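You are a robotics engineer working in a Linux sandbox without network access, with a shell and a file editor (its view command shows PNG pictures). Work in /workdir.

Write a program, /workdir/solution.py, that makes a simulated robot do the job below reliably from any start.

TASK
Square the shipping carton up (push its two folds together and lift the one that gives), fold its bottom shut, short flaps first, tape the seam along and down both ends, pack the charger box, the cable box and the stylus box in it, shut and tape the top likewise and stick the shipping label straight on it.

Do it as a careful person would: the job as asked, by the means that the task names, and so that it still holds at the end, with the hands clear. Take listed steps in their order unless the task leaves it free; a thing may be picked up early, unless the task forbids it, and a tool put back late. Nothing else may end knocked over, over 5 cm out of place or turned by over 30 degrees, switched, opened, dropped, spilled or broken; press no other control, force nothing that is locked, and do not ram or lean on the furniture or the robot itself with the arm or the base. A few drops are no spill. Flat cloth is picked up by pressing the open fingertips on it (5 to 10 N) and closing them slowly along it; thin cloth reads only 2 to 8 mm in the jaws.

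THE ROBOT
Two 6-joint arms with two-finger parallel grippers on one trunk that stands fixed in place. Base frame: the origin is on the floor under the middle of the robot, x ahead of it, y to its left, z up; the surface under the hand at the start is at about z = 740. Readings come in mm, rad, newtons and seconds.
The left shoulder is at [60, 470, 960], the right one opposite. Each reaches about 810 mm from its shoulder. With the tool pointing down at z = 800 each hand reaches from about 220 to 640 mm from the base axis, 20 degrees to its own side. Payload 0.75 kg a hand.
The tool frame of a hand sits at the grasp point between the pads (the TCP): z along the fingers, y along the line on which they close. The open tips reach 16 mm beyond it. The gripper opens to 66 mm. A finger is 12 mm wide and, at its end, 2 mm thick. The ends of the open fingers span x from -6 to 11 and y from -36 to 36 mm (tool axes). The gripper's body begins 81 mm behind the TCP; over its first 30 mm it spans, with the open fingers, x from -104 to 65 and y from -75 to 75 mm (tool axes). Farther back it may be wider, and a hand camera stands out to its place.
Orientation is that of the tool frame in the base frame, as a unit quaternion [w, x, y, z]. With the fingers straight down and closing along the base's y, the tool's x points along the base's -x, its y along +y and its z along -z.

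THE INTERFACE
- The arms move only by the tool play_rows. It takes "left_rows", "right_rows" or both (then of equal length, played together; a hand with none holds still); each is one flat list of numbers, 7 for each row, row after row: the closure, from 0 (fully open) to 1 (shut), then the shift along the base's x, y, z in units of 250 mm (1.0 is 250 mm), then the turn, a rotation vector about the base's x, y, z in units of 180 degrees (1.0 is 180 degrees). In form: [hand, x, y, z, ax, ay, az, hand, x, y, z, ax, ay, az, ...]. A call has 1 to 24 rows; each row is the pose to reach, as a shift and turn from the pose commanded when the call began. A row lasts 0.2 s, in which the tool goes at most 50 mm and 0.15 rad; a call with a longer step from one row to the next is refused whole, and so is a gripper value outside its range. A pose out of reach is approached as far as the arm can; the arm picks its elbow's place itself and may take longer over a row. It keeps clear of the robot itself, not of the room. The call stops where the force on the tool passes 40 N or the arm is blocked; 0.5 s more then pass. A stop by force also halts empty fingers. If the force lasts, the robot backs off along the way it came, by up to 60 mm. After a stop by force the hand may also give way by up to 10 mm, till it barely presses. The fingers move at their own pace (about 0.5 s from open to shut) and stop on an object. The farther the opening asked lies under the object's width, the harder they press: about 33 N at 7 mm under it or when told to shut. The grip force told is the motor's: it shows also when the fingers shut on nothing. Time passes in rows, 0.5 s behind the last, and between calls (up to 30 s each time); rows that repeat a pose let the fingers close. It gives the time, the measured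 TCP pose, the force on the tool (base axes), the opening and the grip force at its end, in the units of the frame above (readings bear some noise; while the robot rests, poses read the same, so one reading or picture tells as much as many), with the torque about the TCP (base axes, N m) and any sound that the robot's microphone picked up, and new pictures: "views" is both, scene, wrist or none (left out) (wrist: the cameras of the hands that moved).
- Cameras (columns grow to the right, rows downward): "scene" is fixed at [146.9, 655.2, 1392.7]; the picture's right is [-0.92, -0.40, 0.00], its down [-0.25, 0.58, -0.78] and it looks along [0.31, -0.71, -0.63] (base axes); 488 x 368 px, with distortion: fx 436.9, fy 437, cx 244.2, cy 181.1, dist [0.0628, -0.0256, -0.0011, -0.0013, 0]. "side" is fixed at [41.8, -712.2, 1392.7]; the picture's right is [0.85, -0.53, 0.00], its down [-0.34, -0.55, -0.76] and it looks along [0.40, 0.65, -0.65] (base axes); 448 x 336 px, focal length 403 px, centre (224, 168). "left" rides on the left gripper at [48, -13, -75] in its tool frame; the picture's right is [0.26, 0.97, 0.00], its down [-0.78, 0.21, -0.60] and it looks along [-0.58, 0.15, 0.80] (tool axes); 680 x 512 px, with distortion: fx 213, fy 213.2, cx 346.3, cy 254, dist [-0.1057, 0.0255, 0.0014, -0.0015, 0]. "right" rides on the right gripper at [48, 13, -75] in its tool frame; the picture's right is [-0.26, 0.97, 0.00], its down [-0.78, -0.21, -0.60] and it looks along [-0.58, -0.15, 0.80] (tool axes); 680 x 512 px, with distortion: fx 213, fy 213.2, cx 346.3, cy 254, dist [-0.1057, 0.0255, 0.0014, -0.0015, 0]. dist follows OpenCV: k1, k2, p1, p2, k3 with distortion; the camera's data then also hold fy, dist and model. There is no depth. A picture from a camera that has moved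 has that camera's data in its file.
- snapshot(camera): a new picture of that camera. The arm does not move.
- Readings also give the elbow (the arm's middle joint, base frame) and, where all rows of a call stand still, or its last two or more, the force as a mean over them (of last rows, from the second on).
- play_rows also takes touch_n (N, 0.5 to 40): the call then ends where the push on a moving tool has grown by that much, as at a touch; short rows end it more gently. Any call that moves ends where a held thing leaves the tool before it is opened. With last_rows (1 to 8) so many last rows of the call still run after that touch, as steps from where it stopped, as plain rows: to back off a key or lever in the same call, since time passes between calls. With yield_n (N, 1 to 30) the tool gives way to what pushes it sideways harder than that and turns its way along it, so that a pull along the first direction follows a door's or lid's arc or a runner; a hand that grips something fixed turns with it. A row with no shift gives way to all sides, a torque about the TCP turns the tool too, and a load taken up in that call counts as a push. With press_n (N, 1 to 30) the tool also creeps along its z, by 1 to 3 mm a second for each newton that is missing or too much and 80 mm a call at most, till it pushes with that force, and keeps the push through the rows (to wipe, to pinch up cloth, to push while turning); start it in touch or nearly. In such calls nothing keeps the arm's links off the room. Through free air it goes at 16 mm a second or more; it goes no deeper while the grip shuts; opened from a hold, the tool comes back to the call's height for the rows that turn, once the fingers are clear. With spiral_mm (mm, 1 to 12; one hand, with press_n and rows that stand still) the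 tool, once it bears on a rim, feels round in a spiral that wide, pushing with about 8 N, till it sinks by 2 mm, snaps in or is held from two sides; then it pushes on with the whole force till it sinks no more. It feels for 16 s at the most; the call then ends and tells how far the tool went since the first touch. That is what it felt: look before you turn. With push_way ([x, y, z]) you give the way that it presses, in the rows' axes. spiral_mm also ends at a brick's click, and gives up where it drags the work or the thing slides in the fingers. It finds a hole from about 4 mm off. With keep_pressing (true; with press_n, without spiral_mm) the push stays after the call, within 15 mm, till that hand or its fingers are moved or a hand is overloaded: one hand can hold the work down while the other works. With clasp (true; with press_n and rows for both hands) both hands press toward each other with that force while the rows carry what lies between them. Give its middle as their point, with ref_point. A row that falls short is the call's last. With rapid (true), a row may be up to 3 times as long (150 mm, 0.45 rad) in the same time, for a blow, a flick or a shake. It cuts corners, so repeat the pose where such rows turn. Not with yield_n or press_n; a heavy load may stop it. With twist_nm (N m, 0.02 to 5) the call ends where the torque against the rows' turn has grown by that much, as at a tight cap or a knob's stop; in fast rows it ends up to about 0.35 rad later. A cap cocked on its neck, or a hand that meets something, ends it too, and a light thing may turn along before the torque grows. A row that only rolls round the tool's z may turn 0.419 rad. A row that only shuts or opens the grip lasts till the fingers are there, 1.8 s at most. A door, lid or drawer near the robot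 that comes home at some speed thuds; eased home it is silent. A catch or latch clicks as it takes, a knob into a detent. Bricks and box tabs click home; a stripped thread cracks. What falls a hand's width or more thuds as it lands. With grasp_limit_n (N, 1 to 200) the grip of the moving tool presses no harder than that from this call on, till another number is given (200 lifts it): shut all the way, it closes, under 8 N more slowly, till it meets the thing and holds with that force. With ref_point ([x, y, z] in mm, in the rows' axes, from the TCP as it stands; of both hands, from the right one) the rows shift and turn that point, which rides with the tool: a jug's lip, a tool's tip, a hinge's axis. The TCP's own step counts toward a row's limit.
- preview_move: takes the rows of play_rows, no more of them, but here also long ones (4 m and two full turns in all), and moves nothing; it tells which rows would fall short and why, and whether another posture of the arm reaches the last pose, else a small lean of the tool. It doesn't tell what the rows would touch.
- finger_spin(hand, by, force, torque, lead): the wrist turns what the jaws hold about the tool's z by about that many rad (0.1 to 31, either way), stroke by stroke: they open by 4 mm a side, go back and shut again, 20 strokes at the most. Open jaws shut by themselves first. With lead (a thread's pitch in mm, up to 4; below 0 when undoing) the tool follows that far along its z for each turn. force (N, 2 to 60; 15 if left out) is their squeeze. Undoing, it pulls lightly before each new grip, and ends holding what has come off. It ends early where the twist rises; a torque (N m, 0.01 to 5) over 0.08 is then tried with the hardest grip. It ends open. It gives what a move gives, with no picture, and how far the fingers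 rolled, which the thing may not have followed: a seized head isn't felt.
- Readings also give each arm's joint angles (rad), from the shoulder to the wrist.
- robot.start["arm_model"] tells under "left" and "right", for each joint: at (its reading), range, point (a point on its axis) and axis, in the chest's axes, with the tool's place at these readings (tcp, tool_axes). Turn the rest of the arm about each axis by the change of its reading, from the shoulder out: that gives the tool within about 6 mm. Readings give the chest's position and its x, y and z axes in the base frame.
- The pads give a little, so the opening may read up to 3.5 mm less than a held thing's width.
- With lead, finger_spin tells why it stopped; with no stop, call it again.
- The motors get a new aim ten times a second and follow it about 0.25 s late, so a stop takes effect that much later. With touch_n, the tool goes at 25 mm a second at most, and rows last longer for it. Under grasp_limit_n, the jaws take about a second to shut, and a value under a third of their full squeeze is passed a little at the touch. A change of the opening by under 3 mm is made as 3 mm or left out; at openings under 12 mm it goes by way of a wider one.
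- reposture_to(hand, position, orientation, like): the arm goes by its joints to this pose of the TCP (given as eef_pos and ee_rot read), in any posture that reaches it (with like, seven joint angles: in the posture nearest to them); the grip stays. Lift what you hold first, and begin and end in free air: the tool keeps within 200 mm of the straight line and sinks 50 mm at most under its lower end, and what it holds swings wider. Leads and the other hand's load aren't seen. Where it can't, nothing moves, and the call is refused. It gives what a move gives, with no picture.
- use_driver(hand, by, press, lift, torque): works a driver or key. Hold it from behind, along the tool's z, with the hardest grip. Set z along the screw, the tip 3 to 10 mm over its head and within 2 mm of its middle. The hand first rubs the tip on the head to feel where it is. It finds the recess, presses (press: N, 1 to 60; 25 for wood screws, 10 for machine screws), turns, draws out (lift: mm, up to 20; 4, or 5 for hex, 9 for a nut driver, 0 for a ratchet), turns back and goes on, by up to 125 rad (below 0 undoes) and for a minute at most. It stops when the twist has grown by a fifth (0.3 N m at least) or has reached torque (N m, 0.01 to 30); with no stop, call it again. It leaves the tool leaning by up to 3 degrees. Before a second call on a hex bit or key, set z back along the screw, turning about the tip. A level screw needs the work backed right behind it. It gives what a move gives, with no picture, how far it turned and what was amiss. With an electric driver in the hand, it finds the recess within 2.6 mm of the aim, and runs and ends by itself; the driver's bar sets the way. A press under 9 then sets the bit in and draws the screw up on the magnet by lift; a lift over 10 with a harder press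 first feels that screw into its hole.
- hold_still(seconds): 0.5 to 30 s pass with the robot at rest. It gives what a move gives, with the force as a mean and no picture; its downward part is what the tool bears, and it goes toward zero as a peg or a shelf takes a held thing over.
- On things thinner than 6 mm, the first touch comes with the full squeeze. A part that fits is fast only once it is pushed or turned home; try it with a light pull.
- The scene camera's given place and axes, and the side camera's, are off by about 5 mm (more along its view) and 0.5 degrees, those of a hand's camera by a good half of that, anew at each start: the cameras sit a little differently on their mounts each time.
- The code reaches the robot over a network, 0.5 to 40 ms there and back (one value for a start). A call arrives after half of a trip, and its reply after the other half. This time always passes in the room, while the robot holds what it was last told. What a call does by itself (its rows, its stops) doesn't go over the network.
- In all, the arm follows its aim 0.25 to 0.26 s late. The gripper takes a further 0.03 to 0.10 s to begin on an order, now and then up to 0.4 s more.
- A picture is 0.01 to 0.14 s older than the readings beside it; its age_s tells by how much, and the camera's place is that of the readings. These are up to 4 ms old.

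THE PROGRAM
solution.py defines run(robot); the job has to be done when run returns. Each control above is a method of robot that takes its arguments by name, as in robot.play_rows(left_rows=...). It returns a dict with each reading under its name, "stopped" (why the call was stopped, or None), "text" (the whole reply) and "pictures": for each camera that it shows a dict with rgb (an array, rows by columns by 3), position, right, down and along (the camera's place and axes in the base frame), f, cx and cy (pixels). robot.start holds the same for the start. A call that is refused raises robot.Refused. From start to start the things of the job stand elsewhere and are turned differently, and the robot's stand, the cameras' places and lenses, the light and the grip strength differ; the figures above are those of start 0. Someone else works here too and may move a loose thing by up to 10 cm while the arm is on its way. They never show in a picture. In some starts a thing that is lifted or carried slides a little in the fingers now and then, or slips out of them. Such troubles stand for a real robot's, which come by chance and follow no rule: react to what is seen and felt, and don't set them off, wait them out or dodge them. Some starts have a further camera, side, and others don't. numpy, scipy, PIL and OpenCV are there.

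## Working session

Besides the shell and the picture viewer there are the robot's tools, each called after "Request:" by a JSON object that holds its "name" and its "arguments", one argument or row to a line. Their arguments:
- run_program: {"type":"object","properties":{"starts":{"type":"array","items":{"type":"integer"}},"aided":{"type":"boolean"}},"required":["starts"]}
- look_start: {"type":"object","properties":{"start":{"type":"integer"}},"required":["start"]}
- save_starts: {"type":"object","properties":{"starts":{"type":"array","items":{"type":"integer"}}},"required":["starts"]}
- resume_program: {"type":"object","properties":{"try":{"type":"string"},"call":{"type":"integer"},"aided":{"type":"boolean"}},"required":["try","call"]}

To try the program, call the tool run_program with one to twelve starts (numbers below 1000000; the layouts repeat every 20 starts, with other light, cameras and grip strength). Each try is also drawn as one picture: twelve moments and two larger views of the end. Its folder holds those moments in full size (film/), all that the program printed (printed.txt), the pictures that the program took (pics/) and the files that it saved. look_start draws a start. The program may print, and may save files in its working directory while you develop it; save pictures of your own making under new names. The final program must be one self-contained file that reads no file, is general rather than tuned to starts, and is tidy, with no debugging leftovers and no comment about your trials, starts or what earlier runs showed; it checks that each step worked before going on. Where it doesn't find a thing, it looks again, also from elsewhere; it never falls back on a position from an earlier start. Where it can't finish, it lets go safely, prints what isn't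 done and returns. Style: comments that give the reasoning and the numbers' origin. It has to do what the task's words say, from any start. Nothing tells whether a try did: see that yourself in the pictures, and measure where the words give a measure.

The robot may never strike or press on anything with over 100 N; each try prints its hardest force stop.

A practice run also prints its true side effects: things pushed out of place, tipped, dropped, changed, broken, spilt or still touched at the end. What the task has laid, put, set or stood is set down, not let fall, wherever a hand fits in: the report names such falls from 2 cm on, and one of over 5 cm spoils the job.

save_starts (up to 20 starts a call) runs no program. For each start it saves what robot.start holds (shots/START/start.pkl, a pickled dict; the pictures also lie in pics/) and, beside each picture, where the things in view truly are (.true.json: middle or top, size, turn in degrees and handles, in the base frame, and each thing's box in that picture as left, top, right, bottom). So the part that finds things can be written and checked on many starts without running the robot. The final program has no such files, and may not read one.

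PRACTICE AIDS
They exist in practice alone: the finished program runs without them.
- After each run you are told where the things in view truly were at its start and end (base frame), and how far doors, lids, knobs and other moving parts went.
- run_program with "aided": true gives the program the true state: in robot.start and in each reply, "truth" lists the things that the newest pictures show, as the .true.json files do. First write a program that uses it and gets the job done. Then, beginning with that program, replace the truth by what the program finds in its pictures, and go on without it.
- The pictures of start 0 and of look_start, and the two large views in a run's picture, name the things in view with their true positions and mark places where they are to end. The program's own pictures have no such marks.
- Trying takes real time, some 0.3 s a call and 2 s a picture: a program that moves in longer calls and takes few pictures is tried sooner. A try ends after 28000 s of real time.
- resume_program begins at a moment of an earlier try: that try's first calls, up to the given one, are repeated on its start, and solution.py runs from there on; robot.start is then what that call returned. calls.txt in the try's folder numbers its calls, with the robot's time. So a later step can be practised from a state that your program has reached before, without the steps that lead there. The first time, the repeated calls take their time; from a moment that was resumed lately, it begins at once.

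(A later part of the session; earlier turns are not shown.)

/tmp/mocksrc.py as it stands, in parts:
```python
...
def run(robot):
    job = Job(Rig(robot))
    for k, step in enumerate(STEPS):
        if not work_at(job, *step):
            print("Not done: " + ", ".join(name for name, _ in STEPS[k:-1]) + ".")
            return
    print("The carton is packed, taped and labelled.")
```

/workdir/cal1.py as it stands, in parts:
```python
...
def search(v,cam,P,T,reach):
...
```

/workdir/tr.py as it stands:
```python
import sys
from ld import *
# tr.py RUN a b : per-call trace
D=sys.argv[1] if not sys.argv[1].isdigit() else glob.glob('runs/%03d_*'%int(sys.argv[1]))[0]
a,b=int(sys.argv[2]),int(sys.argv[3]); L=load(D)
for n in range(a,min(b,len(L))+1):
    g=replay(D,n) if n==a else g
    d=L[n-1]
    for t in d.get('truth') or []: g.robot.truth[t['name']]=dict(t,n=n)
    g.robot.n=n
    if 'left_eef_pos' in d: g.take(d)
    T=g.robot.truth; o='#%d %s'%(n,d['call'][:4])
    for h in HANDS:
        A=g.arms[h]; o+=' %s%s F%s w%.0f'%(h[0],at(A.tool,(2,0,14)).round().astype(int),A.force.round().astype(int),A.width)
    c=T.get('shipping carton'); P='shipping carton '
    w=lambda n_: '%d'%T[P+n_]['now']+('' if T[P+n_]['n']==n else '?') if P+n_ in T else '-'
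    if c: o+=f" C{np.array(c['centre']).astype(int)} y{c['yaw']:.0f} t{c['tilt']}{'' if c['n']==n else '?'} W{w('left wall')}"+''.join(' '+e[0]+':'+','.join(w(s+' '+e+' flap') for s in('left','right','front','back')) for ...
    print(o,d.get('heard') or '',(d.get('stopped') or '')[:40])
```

```bash
cd /workdir && ./ot runs/094_start* 2>&1 | cut -c1-250 | awk '!s[substr($0,index($0,"TROUBLE"),60)]++ || /^####/ || /gaps/' | head -70
```

```text
#### runs/094_start23
2: #194 TROUBLE Failed('the carton is not found') stand_up:1779 sight_carton:1365
2: #211 TROUBLE Failed('the carton is not found') sight_carton:1365

#### runs/094_start24
[4 gaps [-165..165] n34] [4 gaps [45..165] n14] [4 gaps [-165..165] n18] [4 gaps [-165..-45] n13] [4 gaps []..[] n0] 7:  #742 STOP stopped in row 4 (right hand): the held thing left the tool; the commanded pose is now the measured one
7: #766 TROUBLE Failed('the stylus box is not packed') pack:1599
7:  #1422 STOP stopped in row 4 (left hand): the held thing left the tool; the commanded pose is now the measured one
7:  #1423 STOP stopped in row 8 (left hand): the force on the tool passed its limit at 52 N (the readings are from after the stop); the commanded pose is now the measured on
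[9 gaps [-145..145] n30] [9 gaps [65..145] n10] [9 gaps [-145..165] n12] [9 gaps [-145..-65] n9] [9 gaps []..[] n0] 
#### runs/094_start30
1: #255 TROUBLE Failed('the left hand has no room') square:2548 open_up:1739 approach:458
#### runs/094_start35
1: #215 TROUBLE Failed('the fold does not give') square:2548 open_up:1748
#### runs/094_start36
3:  #223 STOP stopped in row 1 (right hand): the held thing left the tool; the commanded pose is now the measured one
[4 gaps [-165..165] n34] [4 gaps [45..165] n14] [4 gaps [-165..165] n19] [4 gaps [-165..-45] n13] [4 gaps []..[] n0] [9 gaps [-145..155] n31] [9 gaps [45..145] n12] [9 gaps [-155..165] n18] [9 gaps [-145..-45] n11] [9 gaps []..[] n0] 
#### runs/094_start37
3:  #265 STOP stopped in row 1 (right hand): the held thing left the tool; the commanded pose is now the measured one
[4 gaps [-165..165] n34] [4 gaps [45..165] n14] [4 gaps [-165..165] n15] [4 gaps [-165..-45] n13] [4 gaps []..[] n0] [9 gaps [-145..145] n30] [9 gaps [65..145] n10] [9 gaps [-155..-65] n10] [9 gaps [-145..-65] n9] [9 gaps []..[] n0] 
#### runs/094_start38
3:  #236 STOP stopped in row 1 (right hand): the held thing left the tool; the commanded pose is now the measured one
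[4 gaps [-165..165] n34] [4 gaps [-165..165] n17] [4 gaps [65..165] n12] [4 gaps [-165..-65] n11] [4 gaps [-165..95] n13] [4 gaps [-165..-115] n6] [4 gaps [-165..-115] n6] [4 gaps []..[] n0] [9 gaps [-145..145] n30] [9 gaps [45..145] n12] [9 gaps [-1
```

```bash
cd /workdir && awk '/^== 1/,0' runs/094_start23/out.txt | grep -v "share" | cut -c1-210 | head -50
```

```text
== 1 squaring the carton
site [ 398. -212.] flat [ 424.1 -254. ] -18.909275178247487 place [ 410. -270.] -10.0 5.792390168264433
   carry left stylus box (0, -1) 0 merits 15 16 [400. 260.]
#74 sight_box err 4 -3 -0.9 (160, 32, 22)
#77 sight_box err -2 -3 -1.4 (160, 32, 22)
   carry left charger box (30, 1) 0 merits -1 14 [400. 180.]
#88 sight_box err 3 -4 -0.9 (80, 52, 36)
#91 sight_box err 2 -4 -0.9 (80, 52, 36)
#108 sight_flat err -3 -4 0.4
   flat [ 423.4 -253.9] -18.6
   approach right 0 of 1 gap 81 [ 0.9  0.8  1.1 -0.   1.2  0.9]
  #112 SLID shipping carton [452.0, -180.0, 742.0] -109.0 -> [440.0, -193.0, 742.0] -101.0 since 111
#117 sight_flat err -4 -4 -0.6
   flat [ 420.8 -269.6] -11.6
   approach left 10 of 16 gap 54 [ 0.9  0.9  1.1  0.6  0.5 -2.5]
   approach right 0 of 2 gap 90 [-0.2  0.2  2.2  0.7  0.9 -0.5]
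   ready [   2.9 -203.5    8.5]
#128  l[453 -75 750] e[ 1 -2  4] F[-5  7  7] w0 r[ 391 -449  778] e[ 2 -2  0] F[ 8 -2 -9] w66 C [ 440 -194  742] y-101 t0 wall 2,2 b:0,0,0,0 t:0,0,0?,0
   pushed [   2.4 -169.4   11.6] up 0.0 apart 372.8 inward 37
#136  l[476 -66 750] e[26 17  4] F[-3 21 12] w0 r[ 398 -416  781] e[ -1 -20  -5] F[ -2 -23  -7] w66 C [ 454 -182  742] y-104 t0 wall 3,3 b:0,0,0,0 t:0,0,0?,0
   lifted [   6.4 -155.1   67.9] apart 365.7 inward 30
#138 23 l[477 -66 750] e[27 17  4] F[-1 17 10] w0 r[ 403 -405  839] e[  4 -12  -1] F[-4 -9 -7] w66 C [ 456 -181  742] y-104 t0 wall 25,25 b:0,0,0,0 t:0,0,0?,0
#139 82 l[473 -67 750] e[23 15  4] F[18 -4 -2] w0 r[ 421 -311  928] e[ 4 -2  3] F[-10  -5   5] w66 C [ 450 -184  742] y-104 t0 wall 80,80 b:0,0,0,0 t:0,0,0?,0
#140 free l[464 -48 750] e[10 11 -6] F[ 13  -5 -10] w0 r[ 434 -263  927] e[ 7 -6  6] F[-12 -11  10] w66 C [ 446 -187  744] y-102 t1 wall 100,100 b:1,0,0,0 t:0,0,0?,0
#144 134 l[ 307  378 1109] e[-2  1 -3] F[ 6 -3  2] w0 r[ 449 -178  881] e[5 1 4] F[-7 -4  3] w66 C [ 441 -191  742] y-101 t0 wall 134,134 b:1?,0,0,0 t:0,0,0,0
#151 sight_carton [ 432. -209.  818.] y-11 err [-4 -2  0  0  0  0] skew -8 (-8) [0 5 2 0] ([0 1 2 0])
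   cpu 5 t 299 saved at 151
== 2 standing it up
   approach right 5 of 8 gap 8 [ 1.5  0.3  2.4 -1.5  1.3  1.1]
#168 sight_carton [ 353. -239.  817.] y1 err [-3 -1  0  0  0  0] skew -12 (-12) [-6  1 -2 -1] ([-8  2 -2  0])
   approach right 5 of 8 gap 4 [ 1.9  0.1  2.7 -1.4  1.3  1.3]
Trouble with standing it up: the carton is not found.
#194 TROUBLE Failed('the carton is not found') work_at:2594 stand_up:1779 g:2747 sight_carton:1365
#194  l[ 388   74 1176] e[-1  0  1] F[ 7 -8  1] w0 r[ 388 -497 1173] e[ 0  0 -2] F[-9  6 -8] w24 C [ 473 -200  866] y-84 t90 wall 80,80 b:1,0,0,-9 t:0?,0?,1?,0?
Trouble with standing it up: the carton is not found.
#211 TROUBLE Failed('the carton is not found') work_at:2593 g:2747 sight_carton:1365
#211  l[ 386   74 1176] e[-2  0  1] F[ 4 -5 -2] w14 r[ 315 -485 1171] e[ 1  0 -3] F[-5  5 -8] w38 C [ 473 -200  866] y-84 t90 wall 80,80 b:1,0,0,-9 t:0?,0?,1?,0?
Trouble with standing it up: the carton is not found.
#228 TROUBLE Failed('the carton is not found') work_at:2593 g:2747 sight_carton:1365
#228  l[ 387   74 1174] e[-2  0  0] F[ 2 -3 -3] w28 r[ 315 -485 1172] e[ 1  0 -2] F[-6  6 -8] w52 C [ 473 -200  866] y-84 t90 wall 80,80 b:1,0,0,-9 t:0?,0?,1?,0?
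Trouble with standing it up: the carton is not found.
#245 TROUBLE Failed('the carton is not found') work_at:2593 g:2747 sight_carton:1365
#245  l[ 386   74 1177] e[-2  0  2] F[ 6 -8  2] w42 r[ 316 -485 1173] e[ 1  0 -1] F[-5  6 -9] w66 C [ 473 -200  866] y-84 t90 wall 80,80 b:1,0,0,-9 t:0?,0?,1?,0?
Trouble with standing it up: the carton is not found.
#262 TROUBLE Failed('the carton is not found') work_at:2593 g:2747 sight_carton:1365
#262  l[ 387   75 1174] e[-1  1 -1] F[ 1 -2 -6] w56 r[ 316 -485 1172] e[ 1  0 -3] F[-6  6 -7] w66 C [ 473 -200  866] y-84 t90 wall 80,80 b:1,0,0,-9 t:0?,0?,1?,0?
Trouble with standing it up: the carton is not found.
#279 TROUBLE Failed('the carton is not found') work_at:2593 g:2747 sight_carton:1365
#279  l[ 387   75 1177] e[-1  1  3] F[ 5 -6  1] w66 r[ 315 -485 1172] e[ 0  0 -2] F[-5  6 -8] w66 C [ 473 -200  866] y-84 t90 wall 80,80 b:1,0,0,-9 t:0?,0?,1?,0?
Trouble with standing it up: the carton is not found.
```

```bash
cd /workdir && python3 tr.py runs/094_start23 151 182 | grep -v snap | cut -c1-200; echo; awk '/^== 1/,0' runs/094_start30/out.txt | grep -v "share" | cut -c1-200 | head -70
```

```text
#152 play l[ 309  376 1094] F[ 8 -4  5] w0 r[ 408 -443 1056] F[ 2  0 -6] w66 C[ 438 -196  742] y-101 t0 W81 b:0?,0,0,0 t:0,0,0,0  
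#153 play l[ 308  377 1094] F[ 8 -5  4] w0 r[ 408 -444 1056] F[ 1  0 -5] w24 C[ 438 -196  742] y-101 t0 W81 b:0?,0,0,0 t:0,0,0,0  
#154 play l[ 307  378 1094] F[ 6 -3  3] w0 r[ 362 -246  948] F[ 7 10  0] w24 C[ 438 -196  742] y-101 t0 W81 b:0,0,0,0 t:0,0,0,0  
#155 play l[ 307  378 1094] F[ 5 -3  1] w0 r[ 286 -199  904] F[2 3 5] w24 C[ 438 -196  742] y-101 t0 W81 b:0,0,0,0 t:0,0,0,0  
#156 play l[ 307  378 1094] F[ 6 -2  2] w0 r[ 282 -197  904] F[1 3 4] w24 C[ 438 -196  742] y-101 t0 W81 b:0,0,0,0 t:0,0,0,0  
#157 play l[ 307  378 1094] F[ 5 -2  0] w0 r[ 325 -198  892] F[-2 -8  4] w24 C[ 438 -196  742] y-101 t0 W81 b:0,0,0,0 t:0,0,0,0  
#158 play l[ 307  378 1094] F[ 5 -1  2] w0 r[ 326 -196  894] F[-3 -6  8] w6 C[ 438 -196  742] y-101 t0 W82 b:0,0,0,-1 t:0,0,0,0  
#159 play l[ 307  378 1094] F[ 4 -2  0] w0 r[ 462 -214 1024] F[-12  -8  14] w5 C[ 392 -201  830] y-87 t50 W84 b:0,0,0,-30 t:0,0,0?,0  
#160 play l[ 306  378 1094] F[ 4 -1  0] w0 r[ 482 -213 1012] F[16  5 26] w11 C[ 408 -201  844] y-87 t60 W83 b:0,0,0,0 t:0,0,0?,0  
#161 play l[ 306  378 1094] F[ 4 -2  1] w0 r[ 476 -210  994] F[2 0 5] w24 C[ 404 -201  841] y-87 t55 W83 b:0,0,0,-7 t:0,0,0?,0  
#162 play l[ 306  378 1094] F[ 4 -1  0] w0 r[ 473 -211 1024] F[-13  -8  -6] w24 C[ 404 -201  841] y-87 t54 W83 b:0,0,0,-10 t:0,0,0?,0  
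#163 play l[ 394   30 1127] F[-10  10  -6] w0 r[ 473 -210 1025] F[-11  -7  -5] w24 C[ 405 -201  841] y-87 t54 W83 b:0,0,0,-10 t:0,0,0?,0  
#164 play l[ 394   28 1128] F[-7  6 -3] w0 r[ 393 -451 1129] F[12 -4  5] w24 C[ 356 -222  742] y-89 t0 W77 b:1,0,0?,-7 t:0,0,0?,0  
#169 play l[ 308  376 1095] F[ 9 -4  5] w0 r[ 392 -452 1129] F[ 8 -2  2] w24 C[ 356 -222  742] y-89 t0 W77? b:1?,0,0?,-7 t:0?,0,0?,0  
#170 play l[ 307  377 1095] F[ 8 -4  4] w0 r[ 392 -452 1129] F[ 8 -2  1] w24 C[ 356 -222  742] y-89 t0 W77? b:1?,0,0?,-7 t:0?,0,0?,0  
#171 play l[ 306  378 1094] F[ 6 -3  2] w0 r[ 297 -295  949] F[2 2 5] w24 C[ 356 -222  742] y-89 t0 W77 b:1,0,0,-7 t:0,0,1,0  
#172 play l[ 306  378 1094] F[ 5 -2  2] w0 r[ 186 -211  912] F[-2  8 -6] w24 C[ 356 -222  742] y-89 t0 W77 b:1,0,0,-7 t:0,0,1,0  
#173 play l[ 306  378 1094] F[ 4 -3  1] w0 r[ 204 -263  904] F[-4  8 -9] w24 C[ 356 -222  742] y-89 t0 W77 b:1,0,0,-7 t:0,0,1,0  
#174 play l[ 306  378 1094] F[ 4 -2  2] w0 r[ 205 -267  902] F[-2  6 -9] w24 C[ 356 -222  742] y-89 t0 W77 b:1,0,0,-7 t:0,0,1,0  
#175 play l[ 306  379 1094] F[ 3 -2  1] w0 r[ 204 -263  903] F[-3  6 -8] w24 C[ 356 -222  742] y-89 t0 W77 b:1,0,0,-7 t:0,0,1,0  
#176 play l[ 306  379 1094] F[ 5 -3  0] w0 r[ 206 -267  902] F[ 0  4 -9] w24 C[ 356 -222  742] y-89 t0 W77 b:1,0,0,-7 t:0,0,1,0  
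#177 play l[ 305  379 1094] F[ 3 -2  0] w0 r[ 247 -257  890] F[ 0 -7  5] w24 C[ 356 -222  742] y-89 t0 W77 b:1,0,0,-7 t:0,0,1,0  
#178 play l[ 305  379 1094] F[ 5 -2  1] w0 r[ 249 -257  892] F[-4 -7  8] w6 C[ 356 -222  742] y-89 t0 W77 b:1,0,0,-1 t:0,0,1,0  
#179 play l[ 305  379 1095] F[ 4 -2  0] w0 r[ 456 -224 1018] F[-7 -6 12] w4 C[ 363 -213  841] y-84 t57 W82 b:1,0,0,-26 t:0,0,1?,0  
#180 play l[ 305  379 1095] F[ 3 -1  2] w0 r[ 485 -220 1009] F[16  3 25] w4 C[ 379 -211  851] y-84 t67 W82 b:1,0,0,-9 t:0,0,1?,0  
#181 play l[ 305  379 1095] F[ 3 -1  1] w0 r[ 475 -216  989] F[-1 -1  1] w24 C[ 382 -211  852] y-84 t63 W82 b:1,0,0,-9 t:0,0,1?,0  
#182 play l[ 305  379 1095] F[ 3 -2  1] w0 r[ 473 -215 1022] F[-13  -6  -7] w24 C[ 385 -211  854] y-84 t65 W82 b:1,0,0,-9 t:0,0,1?,0  

== 1 squaring the carton
site [ 385. -212.] flat [ 473.4 -224.7] 36.59610564264003 place [ 410. -250.] 10.0 2.0182371825995347
   carry left stylus box (0, 1) 0 merits 15 15 [380. 260.]
#73 sight_box err -8 3 0.2 (160, 32, 22)
#78 sight_box err -9 2 0.1 (160, 32, 22)
   approach right 9 of 64 gap 26 [0.6 1.  0.9 0.2 0.7 1.3]
  #97 SLID cable box [607.0, -70.0, 752.0] -26.0 -> [571.0, -71.0, 752.0] -27.0 since 96
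#99 sight_box err 8 3 0.4 (96, 45, 24)
   approach right 9 of 64 gap 19 [0.6 0.8 1.2 0.2 0.6 1.3]
  #103 SLID cable box [571.0, -71.0, 752.0] -27.0 -> [544.0, -53.0, 752.0] -28.0 since 102
#105 sight_box err 8 4 0.5 (96, 45, 24)
   approach right 9 of 64 gap 19 [0.7 0.8 1.3 0.1 0.5 1.4]
  #108 SLID cable box [544.0, -53.0, 752.0] -28.0 -> [578.0, -74.0, 752.0] -27.0 since 107
#110 sight_box err 7 3 -0.4 (96, 45, 24)
   carry right cable box (45, -1) 25 merits -0 13 [340.   0.]
#113 sight_box err 8 2 0.1 (96, 45, 24)
#116 sight_box err 8 2 -0.2 (96, 45, 24)
   carry left cable box (0, -1) 0 merits 15 11 [440. 200.]
#128 sight_box err 8 0 -0.0 (96, 45, 24)
#133 sight_box err 9 1 0.1 (96, 45, 24)
#148 sight_flat err 7 -5 0.3
   flat [ 472.9 -225. ] 37.3
   approach right 0 of 1 gap 8 [ 0.3  1.   0.7  0.1  1.1 -0.2]
  #154 SLID shipping carton [419.0, -165.0, 742.0] -53.0 -> [449.0, -146.0, 742.0] -89.0 since 153
#159 sight_flat err 8 -1 -0.1
   flat [ 457.9 -221.8] 0.9
   approach right 0 of 1 gap 65 [ 1.   0.8  1.2 -0.1  1.2  1.1]
  #163 SLID shipping carton [449.0, -146.0, 742.0] -89.0 -> [440.0, -164.0, 742.0] -81.0 since 162
#168 sight_flat err 8 -2 0.5
   flat [ 460.  -238.7] 9.5
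   approach right 0 of 4 gap 144 [ 0.5  0.5  1.6 -0.   1.   2. ]
  #181 SLID shipping carton [440.0, -164.0, 742.0] -81.0 -> [413.0, -172.0, 742.0] -84.0 since 180
#188 sight_flat err 8 -1 0.2
   flat [ 423.8 -248.3] 5.2
   approach right 0 of 1 gap 41 [ 0.7  0.9  1.  -0.1  0.9  0.3]
#199 sight_flat err 8 -1 -0.0
   flat [ 417.4 -248.8] 10.0
   approach left 8 of 16 gap 26 [ 1.1  0.7  1.6 -1.3  0.2 -0.1]
   approach right 0 of 2 gap 79 [-0.1  0.4  1.8  0.5  1.2 -0.5]
   ready [  -0.6 -201.5    6.8]
#210  l[375 -58 751] e[ 1 -4  6] F[-3  6  8] w0 r[ 452 -426  777] e[ 0  0 -2] F[12  0 -7] w66 C [ 397 -177  742] y-80 t0 wall 2,2 b:0,0,0,0 t:0,0,0?,0
   pushed [   3.2 -189.7   12.8] up 0.0 apart 372.5 inward 22
#215  l[386 -61 751] e[10  3  6] F[-6 20 14] w0 r[ 453 -413  782] e[  7 -24  -1] F[ 16 -22  -6] w66 C [ 399 -180  742] y-80 t0 wall 4,4 b:0,0,0,0 t:0,0,0?,0
   lifted [   3.2 -175.9   67.9] apart 364.7 inward 15
#217 23 l[386 -61 751] e[10  3  6] F[-5 17 13] w0 r[ 451 -402  839] e[  5 -15   2] F[ -2 -13  -2] w66 C [ 399 -180  742] y-80 t0 wall 26,26 b:0,0,0,0 t:0,0,0?,0
#218 82 l[384 -60 751] e[9 3 6] F[ 6 -3  1] w0 r[ 432 -288  930] e[ 4 -1  4] F[14 -1  3] w66 C [ 400 -180  742] y-80 t0 wall 87,87 b:0,0,0,0 t:0,0,0?,0
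#219 free l[373 -39 751] e[ 2  1 -4] F[ 4 -7 -9] w0 r[ 423 -240  924] e[ 4 -5  4] F[ 0 -8  0] w66 C [ 398 -181  743] y-79 t1 wall 105,105 b:0,0,0,0 t:0,0,0?,0
  #222 SLID shipping carton [397.0, -166.0, 742.0] -80.0 -> [385.0, -102.0, 742.0] -80.0 since 221
#223 134 l[ 314  373 1115] e[-1  1  0] F[ 3 -2 -4] w0 r[ 406 -149  888] e[ 1  7 11] F[-6 -2 10] w66 C [ 385 -102  742] y-80 t0 wall 110,110 b:0?,0,0,0 t:0,0,0,0
  #224 SLID shipping carton [385.0, -102.0, 742.0] -80.0 -> [377.0, -64.0, 742.0] -80.0 since 223
#230 sight_carton [ 391. -103.  807.] y10 err [ 8  0 -1  0  0  0] skew -32 (-31) [ 0  0 -8 -1] ([0 0 0 0])
   approach left 9 of 16 gap -0 [ 1.   0.4  2.1  0.2 -0.2  1.3]
   approach right 0 of 2 gap 140 [ 0.2  0.2  1.8  0.8  1.3 -0.2]
#241 82 l[364  51 751] e[ 2 -3  5] F[-4  7  8] w0 r[ 408 -177  926] e[ 0 -2  1] F[-10  -6   2] w66 C [379 -73 742] y-80 t0 wall 52,52 b:0,0,0,0 t:0,0,0,0
#242 free l[357  75 757] e[-1 -1  1] F[  6 -10  -9] w0 r[ 399 -125  919] e[-1 -2  0] F[-10  -7   0] w66 C [379 -73 742] y-80 t0 wall 52,52 b:0,0,0,0 t:0,0,0,0
  #246 SLID shipping carton [379.0, -73.0, 742.0] -80.0 -> [375.0, -48.0, 742.0] -80.0 since 245
#247 134 l[ 322  368 1132] e[ 6 -4 16] F[ 2 -1 -3] w0 r[386 -46 878] e[ 0 -1  2] F[-4 -4  3] w66 C [375 -48 742] y-80 t0 wall 42,42 b:0,0?,0,0 t:0,0,0,0
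#254 sight_carton [ 391. -103.  793.] y10 err [7 0 0 0 0 0] skew -49 (-48) [  0   2 -14   6] ([  0   0 -14   0])
   approach left 9 of 16 gap -5 [ 1.   0.4  2.1  0.2 -0.2  1.4]
Trouble with squaring the carton: the left hand has no room.
#255 TROUBLE Failed('the left hand has no room') work_at:2594 square:2548 open_up:1739 approach:458
#255  l[ 363  165 1076] e[ 4 -7 10] F[-2  1  1] w0 r[ 355 -332 1065] e[-3 -3  0] F[ 5  0 -1] w66 C [374 -48 742] y-80 t0 wall 41,41 b:0,0,0?,0 t:0,0,0?,0
#266 sight_carton [ 392. -103.  793.] y10 err [8 0 0 0 0 0] skew -48 (-48) [  0   0 -15   5] ([  0   0 -15   0])
   approach left 9 of 16 gap -6 [ 1.   0.4  2.1  0.2 -0.2  1.4]
Trouble with squaring the carton: the left hand has no room.
#267 TROUBLE Failed('the left hand has no room') work_at:2594 square:2548 open_up:1739 approach:458
#267  l[ 367  138 1056] e[ 4 -5 15] F[ 1 -1  5] w0 r[ 362 -362 1040] e[-1 -4 -1] F[0 0 5] w66 C [374 -48 742] y-80 t0 wall 41,41 b:0,0,0?,0 t:0,0,0?,0
#278 sight_carton [ 392. -103.  793.] y10 err [ 8  0 -1  0  0  0] skew -49 (-48) [0 0 1 6] ([0 0 1 0])
   approach left 9 of 16 gap -6 [ 1.   0.4  2.1  0.2 -0.2  1.4]
Trouble with squaring the carton: the left hand has no room.
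```

```bash
cd /workdir && awk '/^== 1/,0' runs/094_start35/out.txt | grep -v "share" | cut -c1-200 | head -70
```

```text
== 1 squaring the carton
site [ 385. -212.] flat [ 368.8 -328.6] -18.107283016546667 place [ 340. -330.] -10.0 5.08024541380496
   approach right 36 of 64 gap 20 [ 1.2  0.8  1.2  0.3  1.3 -2.1]
  #70 SLID stylus box [220.0, 25.0, 751.0] -88.0 -> [261.0, 28.0, 751.0] -88.0 since 69
#72 sight_box err -3 -6 0.6 (160, 32, 22)
   carry left stylus box (0, -1) 0 merits 13 15 [300. 260.]
#77 sight_box err 5 -2 -0.2 (160, 32, 22)
#82 sight_box err -0 1 0.3 (160, 32, 22)
#96 sight_flat err -3 4 -0.2
   flat [ 369.8 -325.6] -18.2
   approach right 0 of 1 gap 15 [ 0.4  0.6  1.5  0.1  0.6 -0.1]
  #100 SLID shipping carton [395.0, -259.0, 742.0] -108.0 -> [375.0, -254.0, 742.0] -100.0 since 99
#105 sight_flat err -4 1 0.1
   flat [ 358.2 -326.1] -9.9
   approach right 1 of 4 gap 79 [ 0.4  0.2  2.2  0.   0.8 -1. ]
#122 sight_flat err -3 1 0.1
   flat [ 342.7 -328.9] -10.9
   approach left 10 of 16 gap 4 [ 1.   0.9  1.2  0.4  0.4 -2.1]
   approach right 0 of 2 gap 25 [-0.5  0.1  2.4  0.6  0.9 -0.8]
   ready [  -0.5 -201.2    9.4]
#131  l[ 378 -138  768] e[ 6 -6 22] F[-4  7 16] w0 r[ 312 -506  779] e[0 1 0] F[ 8 -5 -8] w66 C [ 360 -257  742] y-101 t0 wall 2,2 b:0,0,0?,0 t:0,0,0?,0
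   pushed [  -0.2 -144.4   17.9] up 0.0 apart 323.9 inward 42
#140  l[ 380 -145  767] e[10 -3 21] F[-5 13 15] w0 r[ 323 -450  788] e[0 0 0] F[ 8 -4 -8] w66 C [ 364 -238  742] y-101 t0 wall 2,2 b:0,0,0,0 t:0,0,0?,0
   ready [   1.1 -202.1   10.6]
#143  l[ 376 -138  767] e[ 4 -6 21] F[  8 -14  -1] w0 r[ 313 -507  780] e[1 0 0] F[  6  -3 -10] w66 C [ 364 -238  742] y-101 t0 wall 2,2 b:0,0,0,0? t:0,0,0,0?
   pushed [   1.1 -145.2   19.1] up 2.0 apart 323.9 inward 42
#152  l[ 379 -146  767] e[ 9 -4 21] F[-4 11 16] w0 r[ 324 -451  789] e[ 1 -1  0] F[10 -4 -8] w66 C [ 364 -238  742] y-101 t0 wall 2,2 b:0,0,0,0 t:0,0,0?,0
   ready [   2.2 -201.4    7.6]
#157  l[ 376 -138  767] e[ 4 -6 21] F[ 5 -8  1] w0 r[ 314 -507  778] e[2 0 1] F[ 8 -4 -8] w66 C [ 364 -238  742] y-101 t0 wall 2,2 b:0,0,0,0? t:0,0,0,0?
   pushed [   2.9 -145.4   16.6] up -2.0 apart 323.5 inward 42
#166  l[ 378 -147  766] e[ 9 -4 20] F[-7 12 14] w0 r[ 326 -452  786] e[ 3 -2  1] F[ 8 -3 -8] w66 C [ 365 -232  742] y-101 t0 wall 2,2 b:0,0,0,0 t:0,0,0?,0
   ready [  -0.5 -202.2   13.6]
#169  l[ 375 -138  767] e[ 3 -6 21] F[  7 -15  -1] w0 r[ 312 -507  783] e[-1  0  1] F[ 8 -6 -9] w66 C [ 365 -232  742] y-101 t0 wall 2,2 b:0,0,0,0? t:0,0,0,0?
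   pushed [   1.4 -145.5   21.5] up 4.0 apart 323.7 inward 42
#178  l[ 378 -146  767] e[ 8 -4 21] F[-6 12 16] w0 r[ 324 -452  791] e[ 1 -2  0] F[ 9 -4 -8] w66 C [ 365 -232  742] y-101 t0 wall 2,2 b:0,0,0,0 t:0,0,0?,0
   ready [   0.5 -202.     5.3]
#180  l[ 375 -140  767] e[ 3 -7 21] F[  9 -15  -2] w0 r[ 313 -507  775] e[0 0 0] F[-3  0  4] w66 C [ 365 -232  742] y-101 t0 wall 2,2 b:0,0,0,0? t:0,0,0,0?
   pushed [   0.9 -144.8   13.6] up -4.0 apart 322.7 inward 42
#189  l[ 378 -147  766] e[ 8 -5 20] F[-6 11 15] w0 r[ 324 -451  783] e[ 1 -1  0] F[ 9 -4 -8] w66 C [ 368 -219  742] y-101 t0 wall 2,2 b:0,0,0,0? t:0,0,0,0
   ready [   0.8 -202.7    9.6]
#191  l[ 375 -139  767] e[ 4 -7 21] F[  9 -14  -1] w0 r[ 313 -508  779] e[ 1 -1  0] F[ 9 -4 -9] w66 C [ 368 -219  742] y-101 t0 wall 2,2 b:0,0,0,0? t:0,0,0,0?
   pushed [  -0.4 -145.6   18.1] up 1.0 apart 323.6 inward 42
#200  l[ 378 -147  766] e[ 8 -5 20] F[-6 12 15] w0 r[ 323 -452  788] e[-1 -2  0] F[ 9 -5 -8] w66 C [ 368 -219  742] y-101 t0 wall 2,2 b:0,0,0,0? t:0,0,0,0
   ready [   0.2 -202.3   14.3]
#205  l[ 376 -138  767] e[ 4 -6 21] F[  7 -12   1] w0 r[ 313 -508  784] e[ 0 -1 -1] F[ 8 -5 -9] w66 C [ 368 -219  742] y-101 t0 wall 2,2 b:0,0,0,0? t:0,0,0,0?
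   pushed [   2.3 -144.9   22.8] up 6.0 apart 323.1 inward 42
#214  l[ 379 -147  766] e[ 9 -5 20] F[-6 12 14] w0 r[ 325 -451  793] e[ 2 -1 -1] F[ 9 -4 -8] w66 C [ 368 -219  742] y-101 t0 wall 2,2 b:0,0,0,0? t:0,0,0,0
Trouble with squaring the carton: the fold does not give.
#215 TROUBLE Failed('the fold does not give') work_at:2594 square:2548 open_up:1748
#215  l[ 376 -140  767] e[ 4 -7 21] F[  9 -16   0] w0 r[ 315 -508  790] e[ 2 -1  0] F[-7  6  5] w66 C [ 368 -219  742] y-101 t0 wall 2,2 b:0,0,0,0? t:0,0,0,0?
  #221 SLID charger box [395.0, -67.0, 758.0] -5.0 -> [385.0, -38.0, 758.0] -7.0 since 220
#231 sight_carton [ 351. -291.  746.] y-11 err [-3  1  0  0  0  0] skew -88 (-88) [ 0 -1  5  5] ([0 0 0 0])
site [ 385. -212.] flat [ 350.7 -291.1] -11.093853787829097 place [ 340. -330.] -10.0 5.08024541380496
#238 sight_flat err -4 3 0.1
   flat [ 350.5 -289.2] -10.9
   approach right 1 of 4 gap 80 [ 0.5  0.2  2.1  0.   0.8 -0.9]
  #248 SLID shipping carton [368.0, -219.0, 742.0] -101.0 -> [364.0, -251.0, 742.0] -103.0 since 247
#255 sight_flat err -4 1 0.1
   flat [ 340.6 -328.3] -12.9
   approach left 10 of 16 gap 4 [ 1.   0.9  1.1  0.5  0.4 -2.2]
   approach right 0 of 2 gap 32 [-0.5  0.   2.4  0.7  0.9 -0.8]
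   ready [  -0.4 -201.9    7.8]
#266  l[ 382 -143  776] e[  6 -11  30] F[-2  5 19] w0 r[ 304 -505  778] e[ 0  0 -1] F[ 6 -4 -9] w66 C [ 361 -257  742] y-103 t0 wall 2,2 b:0,0,0?,0 t:0,0,0?,0
   pushed [   1.4 -144.4   17.3] up 0.0 apart 319.9 inward 42
#275  l[ 384 -150  775] e[10 -8 29] F[-4  9 18] w0 r[ 319 -449  787] e[ 1 -1  0] F[10 -5 -8] w66 C [ 366 -235  742] y-103 t0 wall 2,2 b:0,0,0,0 t:0,0,0?,0
   ready [  -0.9 -201.3   10.4]
#279  l[ 381 -142  776] e[ 5 -9 30] F[  8 -13   4] w0 r[ 304 -505  780] e[-1  1 -1] F[  8  -3 -10] w66 C [ 366 -235  742] y-103 t0 wall 2,2 b:0,0,0,0? t:0,0,0,0?
   pushed [   1.  -145.6   18.9] up 2.0 apart 322.1 inward 42
#288  l[ 383 -149  775] e[10 -7 29] F[-5 12 20] w0 r[ 318 -450  789] e[ 1 -2 -1] F[10 -4 -8] w66 C [ 366 -235  742] y-103 t0 wall 2,2 b:0,0,0,0 t:0,0,0?,0
   ready [  -0.7 -201.6    5.8]
```

```bash
cd /workdir && for D in runs/09[0-4]_start*; do f=$D/out.txt; [ -f $f ] || continue; grep -h "^#[0-9]* \(82\|free\|134\) " $f | head -3 | sed 's/.* r\[/r[/; s/ t[0-9]* wall/ W/; s/,[0-9]* b:.*//; s/ w6[0-9]//; s/  */ /g; s/r\[[^]]*\]//; s/ 74[0-9]\]/]/' | tr '\n' '|' | sed "s|^|${D#runs/} |"; echo; done | grep "|" | cut -c1-200
```

```text
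090_start10  e[ 3 -1 5] F[ 6 -2 3] C [ 422 -166] y-82 W 86| e[2 0 5] F[-3 -2 -4] C [ 420 -163] y-81 W 103| e[ 6 -2 5] F[-11 -10 8] C [ 425 -165] y-83 W 135|
090_start15  e[ 4 -1 3] F[ 1 -5 13] C [ 363 -253] y-104 W 83| e[3 0 6] F[-6 -3 4] C [ 356 -249] y-101 W 100| e[2 0 3] F[-8 -6 7] C [ 354 -257] y-101 W 135|
090_start2  e[5 0 5] F[ 1 -4 12] C [ 359 -198] y-90 W 85| e[ 3 -1 6] F[-10 -2 2] C [ 358 -197] y-90 W 103| e[4 1 4] F[-8 -7 8] C [ 359 -197] y-90 W 135|
090_start4  e[ 3 -1 4] F[-5 -4 8] C [ 360 -194] y-90 W 85| e[ 2 -1 5] F[-4 -4 1] C [ 359 -193] y-90 W 103| e[3 1 3] F[-8 -5 4] C [ 358 -192] y-90 W 135|
090_start5  e[ 2 -1 7] F[12 -2 2] C [ 444 -154] y-79 W 86,2? b:0,0?,0,0 t:0,0?,0,0| e[1 0 6] F[-4 -4 -3] C [ 440 -151] y-78 W 104,2? b:0,0?,0,0 t:0,0?,0,0| e[2 5 5] F[-9 -6 4] C [ 440 -145] y-78 W 135
090_start7  e[ 4 -2 5] F[ 7 -7 10] C [ 376 -271] y-101 W 84| e[ 3 -2 6] F[ 0 -3 0] C [ 372 -272] y-100 W 102| e[3 0 5] F[-6 -4 8] C [ 372 -274] y-100 W 135|
091_start25  e[ 5 -1 5] F[ 9 -2 2] C [ 416 -151] y-79 W 85| e[ 4 -2 6] F[ 0 -5 -3] C [ 415 -147] y-79 W 102| e[3 3 4] F[-7 -4 4] C [ 414 -146] y-80 W 134|
091_start27  e[ 2 -2 4] F[11 -7 1] C [ 389 -293] y-94 W 85| e[ 5 -2 4] F[-2 -5 0] C [ 387 -293] y-93 W 103| e[3 2 3] F[-6 -2 5] C [ 388 -289] y-93 W 134|
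091_start28  e[4 0 4] F[-7 -4 7] C [ 354 -217] y-103 W 86| e[ 3 -3 0] F[-9 -8 4] C [ 349 -231] y-102 W 111| e[3 1 3] F[-7 -6 4] C [ 353 -214] y-102 W 135|
091_start31  e[ 3 -1 7] F[11 -6 8] C [ 325 -259] y-87 W 85| e[ 4 -2 7] F[-4 -7 6] C [ 326 -259] y-88 W 102| e[3 0 5] F[-8 -8 11] C [ 327 -262] y-88 W 135|
091_start33  e[3 1 5] F[ 2 -2 8] C [ 436 -189] y-90 W 85| e[ 3 -4 6] F[-8 -7 1] C [ 431 -188] y-88 W 102| e[2 5 3] F[-10 -5 4] C [ 430 -185] y-88 W 135|
092_start21  e[ 8 -3 5] F[ 4 -4 11] C [ 325 -222] y-91 W 83| e[ 8 -2 6] F[-2 -5 3] C [ 325 -222] y-91 W 102| e[ 7 -1 4] F[-7 -8 9] C [ 324 -225] y-91 W 135|
092_start29  e[ 2 -2 4] F[10 -6 7] C [ 346 -274] y-96 W 88| e[ 0 -2 -1] F[ 0 -4 -6] C [ 343 -287] y-96 W 114| e[2 1 2] F[-8 -7 10] C [ 350 -267] y-97 W 135|
092_start32  e[ 4 -3 4] F[13 -4 2] C [ 444 -263] y-89 W 86| e[ 4 -5 4] F[-2 -6 -2] C [ 444 -262] y-88 W 104| e[4 3 3] F[-7 -3 4] C [ 446 -254] y-89 W 134|
092_start34  e[ 4 -1 5] F[-7 -8 8] C [400 -98] y-96 W 85,2? b:0,0,0,0 t:0,0?,0,0| e[ 3 -1 5] F[-11 -10 7] C [398 -98] y-94 W 104,2? b:0,0,0,0 t:0,0?,0,0| e[3 1 3] F[-2 -5 6] C [398 -98] y-95 W 135,2? 
093_start20  e[ 4 -1 4] F[-8 -6 7] C [ 380 -105] y-93 W 83,2? b:0,0?,0,0 t:0,0?,0,0| e[4 0 5] F[-8 -9 8] C [ 379 -104] y-92 W 101,2? b:0,0?,0,0 t:0,0?,0,0| e[1 1 3] F[-6 -6 2] C [ 375 -108] y-92 W 134
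093_start22  e[ 6 -1 6] F[-3 -4 10] C [ 389 -204] y-94 W 85| e[ 6 -2 7] F[-4 -5 2] C [ 386 -202] y-93 W 102| e[6 0 6] F[-7 -7 7] C [ 391 -203] y-96 W 135|
093_start23  e[ 4 -2 3] F[-10 -4 6] C [ 451 -186] y-104 W 81| e[ 5 -5 6] F[-11 -11 8] C [ 446 -189] y-102 W 101| e[3 2 3] F[-7 -4 3] C [ 442 -191] y-101 W 134|
093_start24  e[3 0 5] F[ 4 -3 11] C [ 368 -199] y-86 W 87| e[ 1 -2 5] F[-7 -4 -1] C [ 367 -198] y-86 W 104| e[1 1 3] F[-8 -6 5] C [ 369 -193] y-86 W 135|
093_start26  e[ 2 -2 5] F[11 -5 1] C [ 376 -259] y-91 W 83| e[ 2 -1 5] F[-1 -2 -2] C [ 375 -258] y-91 W 102| e[2 0 3] F[-8 -4 6] C [ 375 -260] y-91 W 135|
093_start30  e[ 2 -2 5] F[10 -2 2] C [ 401 -179] y-80 W 86| e[ 2 -3 4] F[ 0 -4 -2] C [ 401 -178] y-80 W 103| e[1 3 3] F[-8 -4 3] C [ 400 -172] y-80 W 134|
093_start35  e[ 3 -1 4] F[ 2 -6 13] C [ 369 -250] y-103 W 82| e[ 3 -3 7] F[-10 -10 10] C [ 365 -251] y-101 W 101| e[2 1 4] F[-7 -7 9] C [ 362 -258] y-101 W 135|
094_start23  e[ 4 -2 3] F[-10 -5 5] C [ 450 -184] y-104 W 80| e[ 7 -6 6] F[-12 -11 10] C [ 446 -187] y-102 W 100| e[5 1 4] F[-7 -4 3] C [ 441 -191] y-101 W 134|
094_start24  e[ 4 -1 6] F[ 2 -4 11] C [ 367 -198] y-87 W 86| e[ 1 -1 5] F[-7 -4 1] C [ 366 -197] y-87 W 104| e[2 1 4] F[-8 -6 6] C [ 368 -194] y-88 W 135|
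094_start30  e[ 4 -1 4] F[14 -1 3] C [ 400 -180] y-80 W 87| e[ 4 -5 4] F[ 0 -8 0] C [ 398 -181] y-79 W 105| e[ 1 7 11] F[-6 -2 10] C [ 385 -102] y-80 W 110|
094_start36  e[ 2 -3 4] F[10 -5 4] C [ 466 -242] y-93 W 84| e[ 2 -6 6] F[-4 -7 -1] C [ 462 -242] y-91 W 101| e[1 1 3] F[-10 -4 4] C [ 463 -241] y-92 W 135|
094_start37  e[ 3 -1 5] F[14 -2 1] C [ 399 -179] y-79 W 84,2? b:0,0?,0,0 t:0,0?,0,0| e[ 3 -1 6] F[-3 -4 -2] C [ 399 -178] y-79 W 103,2? b:0,0?,0,0 t:0,0?,0,0| e[2 3 4] F[-12 -8 4] C [ 399 -177] y-79 W
094_start38  e[ 3 -1 4] F[ 0 -3 8] C [ 466 -189] y-92 W 83| e[ 6 -7 6] F[-7 -8 0] C [ 462 -193] y-88 W 102| e[2 3 3] F[-9 -4 4] C [ 459 -190] y-89 W 135|
```

```bash
cd /workdir && cat > /tmp/t2.py <<'E'
import sys,re,glob,subprocess; sys.path.insert(0,'/workdir')
for D in sorted(glob.glob('/workdir/runs/09[2-4]_start*')):
    s=sorted(int(re.findall(r'state_(\d+)',f)[0]) for f in glob.glob(D+'/state_*.pkl'))
    if len(s)<3: continue
    o=subprocess.run(['python3','tr.py',D,str(s[1]+1),str(s[2])],capture_output=True,text=True,cwd='/workdir').stdout
    L=[l for l in o.splitlines() if 'play' in l and re.search(r' t[1-9]\d W',l)][:3]
    print(D[14:],' | '.join(re.sub(r' +',' ',re.sub(r' W.*b:.*,(\S+) t:.*',r' b\1',l[l.index(' r['):])) for l in L))
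E
python3 /tmp/t2.py | cut -c1-230; cat src/45_carton.py | sed -n 1,79p
```

```text
092_start21  r[ 432 -217 995] F[-14 -8 -8] w2 C[ 276 -216 898] y-82 t94 b-2 |  r[ 461 -211 974] F[17 10 4] w2 C[ 312 -211 867] y-81 t90 b0 |  r[ 460 -211 973] F[16 10 3] w24 C[ 312 -210 866] y-81 t90 b0
092_start29  r[ 435 -219 997] F[-13 -7 -6] w2 C[ 277 -234 898] y-81 t93 b-3 |  r[ 460 -207 973] F[15 9 3] w2 C[ 308 -224 872] y-79 t92 b0 |  r[ 461 -207 972] F[16 8 3] w24 C[ 303 -225 866] y-79 t90 b0
092_start32  r[ 447 -217 994] F[-17 -10 -8] w2 C[ 287 -221 898] y-81 t93 b-2 |  r[ 462 -207 973] F[16 11 6] w2 C[ 306 -212 874] y-80 t93 b1 |  r[ 461 -207 971] F[17 11 4] w24 C[ 302 -213 866] y-80 t90 b1
092_start34  r[ 441 -200 995] F[-15 -9 -7] w2 C[ 281 -183 896] y-82 t93 b-1 |  r[ 462 -209 973] F[15 9 4] w2 C[ 302 -193 885] y-81 t98 b6 |  r[ 461 -209 973] F[15 9 4] w24 C[ 292 -195 876] y-82 t94 b0
093_start20  r[ 440 -203 994] F[-17 -10 -8] w2 C[ 274 -184 899] y-81 t94 b-1 |  r[ 462 -210 971] F[17 8 4] w2 C[ 302 -193 873] y-80 t93 b1 |  r[ 462 -211 971] F[5 3 4] w24 C[ 295 -194 866] y-80 t90 b0
093_start22  r[ 442 -213 994] F[-14 -8 -7] w3 C[ 278 -204 895] y-82 t93 b-2 |  r[ 461 -209 973] F[15 7 4] w3 C[ 303 -202 867] y-81 t90 b0 |  r[ 460 -210 973] F[5 2 3] w24 C[ 303 -202 866] y-81 t90 b0
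093_start23  r[ 463 -213 1023] F[-11 -7 14] w5 C[ 388 -199 832] y-88 t51 b-30 |  r[ 478 -213 1025] F[-18 -8 -10] w2 C[ 326 -213 903] y-82 t84 b-12 |  r[ 478 -213 1026] F[-18 -9 -9] w17 C[ 342 -212 866] y-82 t90 b-12
093_start24  r[ 440 -212 996] F[-16 -8 -7] w2 C[ 280 -209 900] y-82 t94 b-1 |  r[ 462 -211 973] F[17 11 3] w2 C[ 310 -208 868] y-81 t90 b0 |  r[ 462 -211 973] F[8 5 4] w24 C[ 310 -208 866] y-81 t90 b0
093_start26  r[ 455 -217 995] F[-16 -7 -8] w2 C[ 296 -225 901] y-83 t94 b-1 |  r[ 478 -207 973] F[16 9 5] w2 C[ 328 -217 868] y-82 t90 b0 |  r[ 478 -207 973] F[14 7 3] w24 C[ 328 -215 866] y-82 t90 b0
093_start30  r[ 445 -210 996] F[-15 -10 -7] w2 C[ 276 -196 899] y-80 t93 b-1 |  r[ 463 -210 972] F[16 11 3] w2 C[ 301 -195 867] y-80 t90 b0 |  r[ 462 -210 972] F[12 8 0] w24 C[ 301 -195 866] y-80 t90 b0
093_start35  r[ 439 -214 1015] F[-8 -3 11] w10 C[ 366 -255 842] y-85 t58 b-12 |  r[ 465 -204 1000] F[16 9 19] w10 C[ 379 -258 853] y-82 t70 b4 |  r[ 465 -204 1003] F[6 4 5] w24 C[ 383 -259 856] y-80 t66 b-2
094_start24  r[ 439 -211 995] F[-15 -7 -7] w2 C[ 278 -207 901] y-82 t94 b-1 |  r[ 461 -209 974] F[16 9 4] w2 C[ 308 -204 869] y-81 t90 b0 |  r[ 461 -208 974] F[8 4 3] w24 C[ 308 -204 866] y-81 t90 b0
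094_start36  r[ 467 -215 995] F[-17 -9 -7] w2 C[ 306 -221 890] y-82 t91 b-4 |  r[ 480 -208 975] F[16 9 6] w3 C[ 319 -214 883] y-81 t96 b4 |  r[ 480 -208 975] F[11 6 2] w24 C[ 316 -215 866] y-81 t90 b0
094_start37  r[ 459 -208 996] F[-18 -9 -8] w2 C[ 298 -197 899] y-80 t94 b-1 |  r[ 480 -206 974] F[19 9 4] w2 C[ 326 -194 867] y-79 t90 b0 |  r[ 480 -206 974] F[17 8 2] w24 C[ 326 -195 866] y-80 t90 b0
094_start38  r[ 463 -213 998] F[-18 -9 -8] w2 C[ 305 -204 899] y-81 t93 b-1 |  r[ 479 -210 974] F[18 9 4] w2 C[ 327 -201 868] y-81 t90 b0 |  r[ 478 -211 974] F[ 5 3 -3] w24 C[ 327 -201 866] y-81 t90 b0


# ----------------------------------------------------------------- the carton
# Its frame: origin in its middle, y along the seams toward its left end, z toward the flaps that
# are worked on. The sizes are measured on the flat carton; the walls are hinged at their inner faces.

LONG, WIDE, BOARD, FLAP = 220.0, 150.0, 3.5, 76.0
FAR, LEFT, NEAR, RIGHT = range(4)
RIM = (50.5, 47.0, 50.5, 47.0)          # the flaps' creases, from the middle
STANDING = RIM[FAR] + FLAP               # the middle's height while it stands on its open flaps
SPAN = (LONG, WIDE, LONG, WIDE)
UPPER_FLAPS, LOWER_FLAPS = 0, 1


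class Carton:
    def __init__(self, frame, skew=0.0):
        self.frame = frame
        self.skew = skew                 # degrees by which the end walls stand off square
        self.flaps = np.zeros((2, 4))    # degrees by which each flap is folded in
        self.taped = False               # tape holds the upper flaps shut

    @property
    def stands(self):
        return self.frame[2, 2] > 0.7

    @property
    def turned(self):
        """It has been turned over: its shut bottom is the lower end."""
        return self.flaps[LOWER_FLAPS].min() > 80

    def moved_to(self, frame, skew=None):
        other = Carton(frame, self.skew if skew is None else skew)
        other.flaps, other.taped = self.flaps.copy(), self.taped
        return other

    def wall(self, side):
        """A wall's frame: origin in the middle of the board, x outward, z as the carton's."""
        s = np.radians(self.skew)
        place = (shift(0, LONG / 2, 0) @ turn(EZ, 90 + self.skew) if side % 2
                 else shift(WIDE / 2 * np.cos(s), WIDE / 2 * np.sin(s), 0))
        return self.frame @ turn(EZ, 180 * (side // 2)) @ place @ shift(BOARD / 2, 0, 0)

    def flap(self, side, end=UPPER_FLAPS, angle=None):
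        """A flap's frame: origin in the middle of its crease, x out of its outer face, z toward its edge."""
        angle = self.flaps[end, side] if angle is None else angle
        return self.wall(side) @ turn(EX, 180 * end) @ shift(0, 0, RIM[side]) @ turn(EY, -angle)

    def panels(self):
        """Middle and size of each wall and flap."""
        return [(self.wall(k), (BOARD, SPAN[k], 2 * RIM[k])) for k in range(4)] + [
            (self.flap(k, end) @ shift(0, 0, FLAP / 2), (BOARD, SPAN[k] - 6, FLAP)) for end in (0, 1) for k in range(4)]

    def blocks(self):
        return [block(*panel) for panel in self.panels()]

    def changed(self, x=0, y=0, yaw=0, skew=0, *flaps):
        """A copy that is shifted on the table, turned about its middle, sheared, and has its upper flaps folded on."""
        other = self.moved_to(nudged(self.frame, vec(x, y, 0, 0, 0, np.radians(yaw))), self.skew + skew)
        if not self.stands:
            other.frame[2, 3] = TABLE + BOARD + WIDE / 2 * np.cos(np.radians(other.skew))
        other.flaps[UPPER_FLAPS, :len(flaps)] += np.multiply(flaps, not self.taped)
        return other

    def flap_edges(self, side, end=UPPER_FLAPS, angle=None):
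        """A flap's three free edges; the long one in two halves."""
        half = SPAN[side] / 2 - 3
        corners = at(self.flap(side, end, angle), [(1, -half, 0), (1, -half, FLAP), (1, 0, FLAP), (1, half, FLAP), (1, half, 0)])
        return list(zip(corners, corners[1:]))

    def edges(self):
        """The walls' corners and creases, and the flaps' edges; of flaps that are taped shut only two ends show."""
        edges = []
        for side in range(4):
            half, rim = SPAN[side] / 2 + BOARD / 2, RIM[side]
            corners = at(self.wall(side), [(0, -half, rim), (0, half, rim), (0, half, -rim), (0, -half, -rim)])
            edges += list(zip(corners, corners[1:]))
            edges += self.flap_edges(side)[::3] * (side in (FAR, NEAR)) if self.taped else self.flap_edges(side)
            edges += [] if self.turned else self.flap_edges(side, LOWER_FLAPS)
        return edges
```

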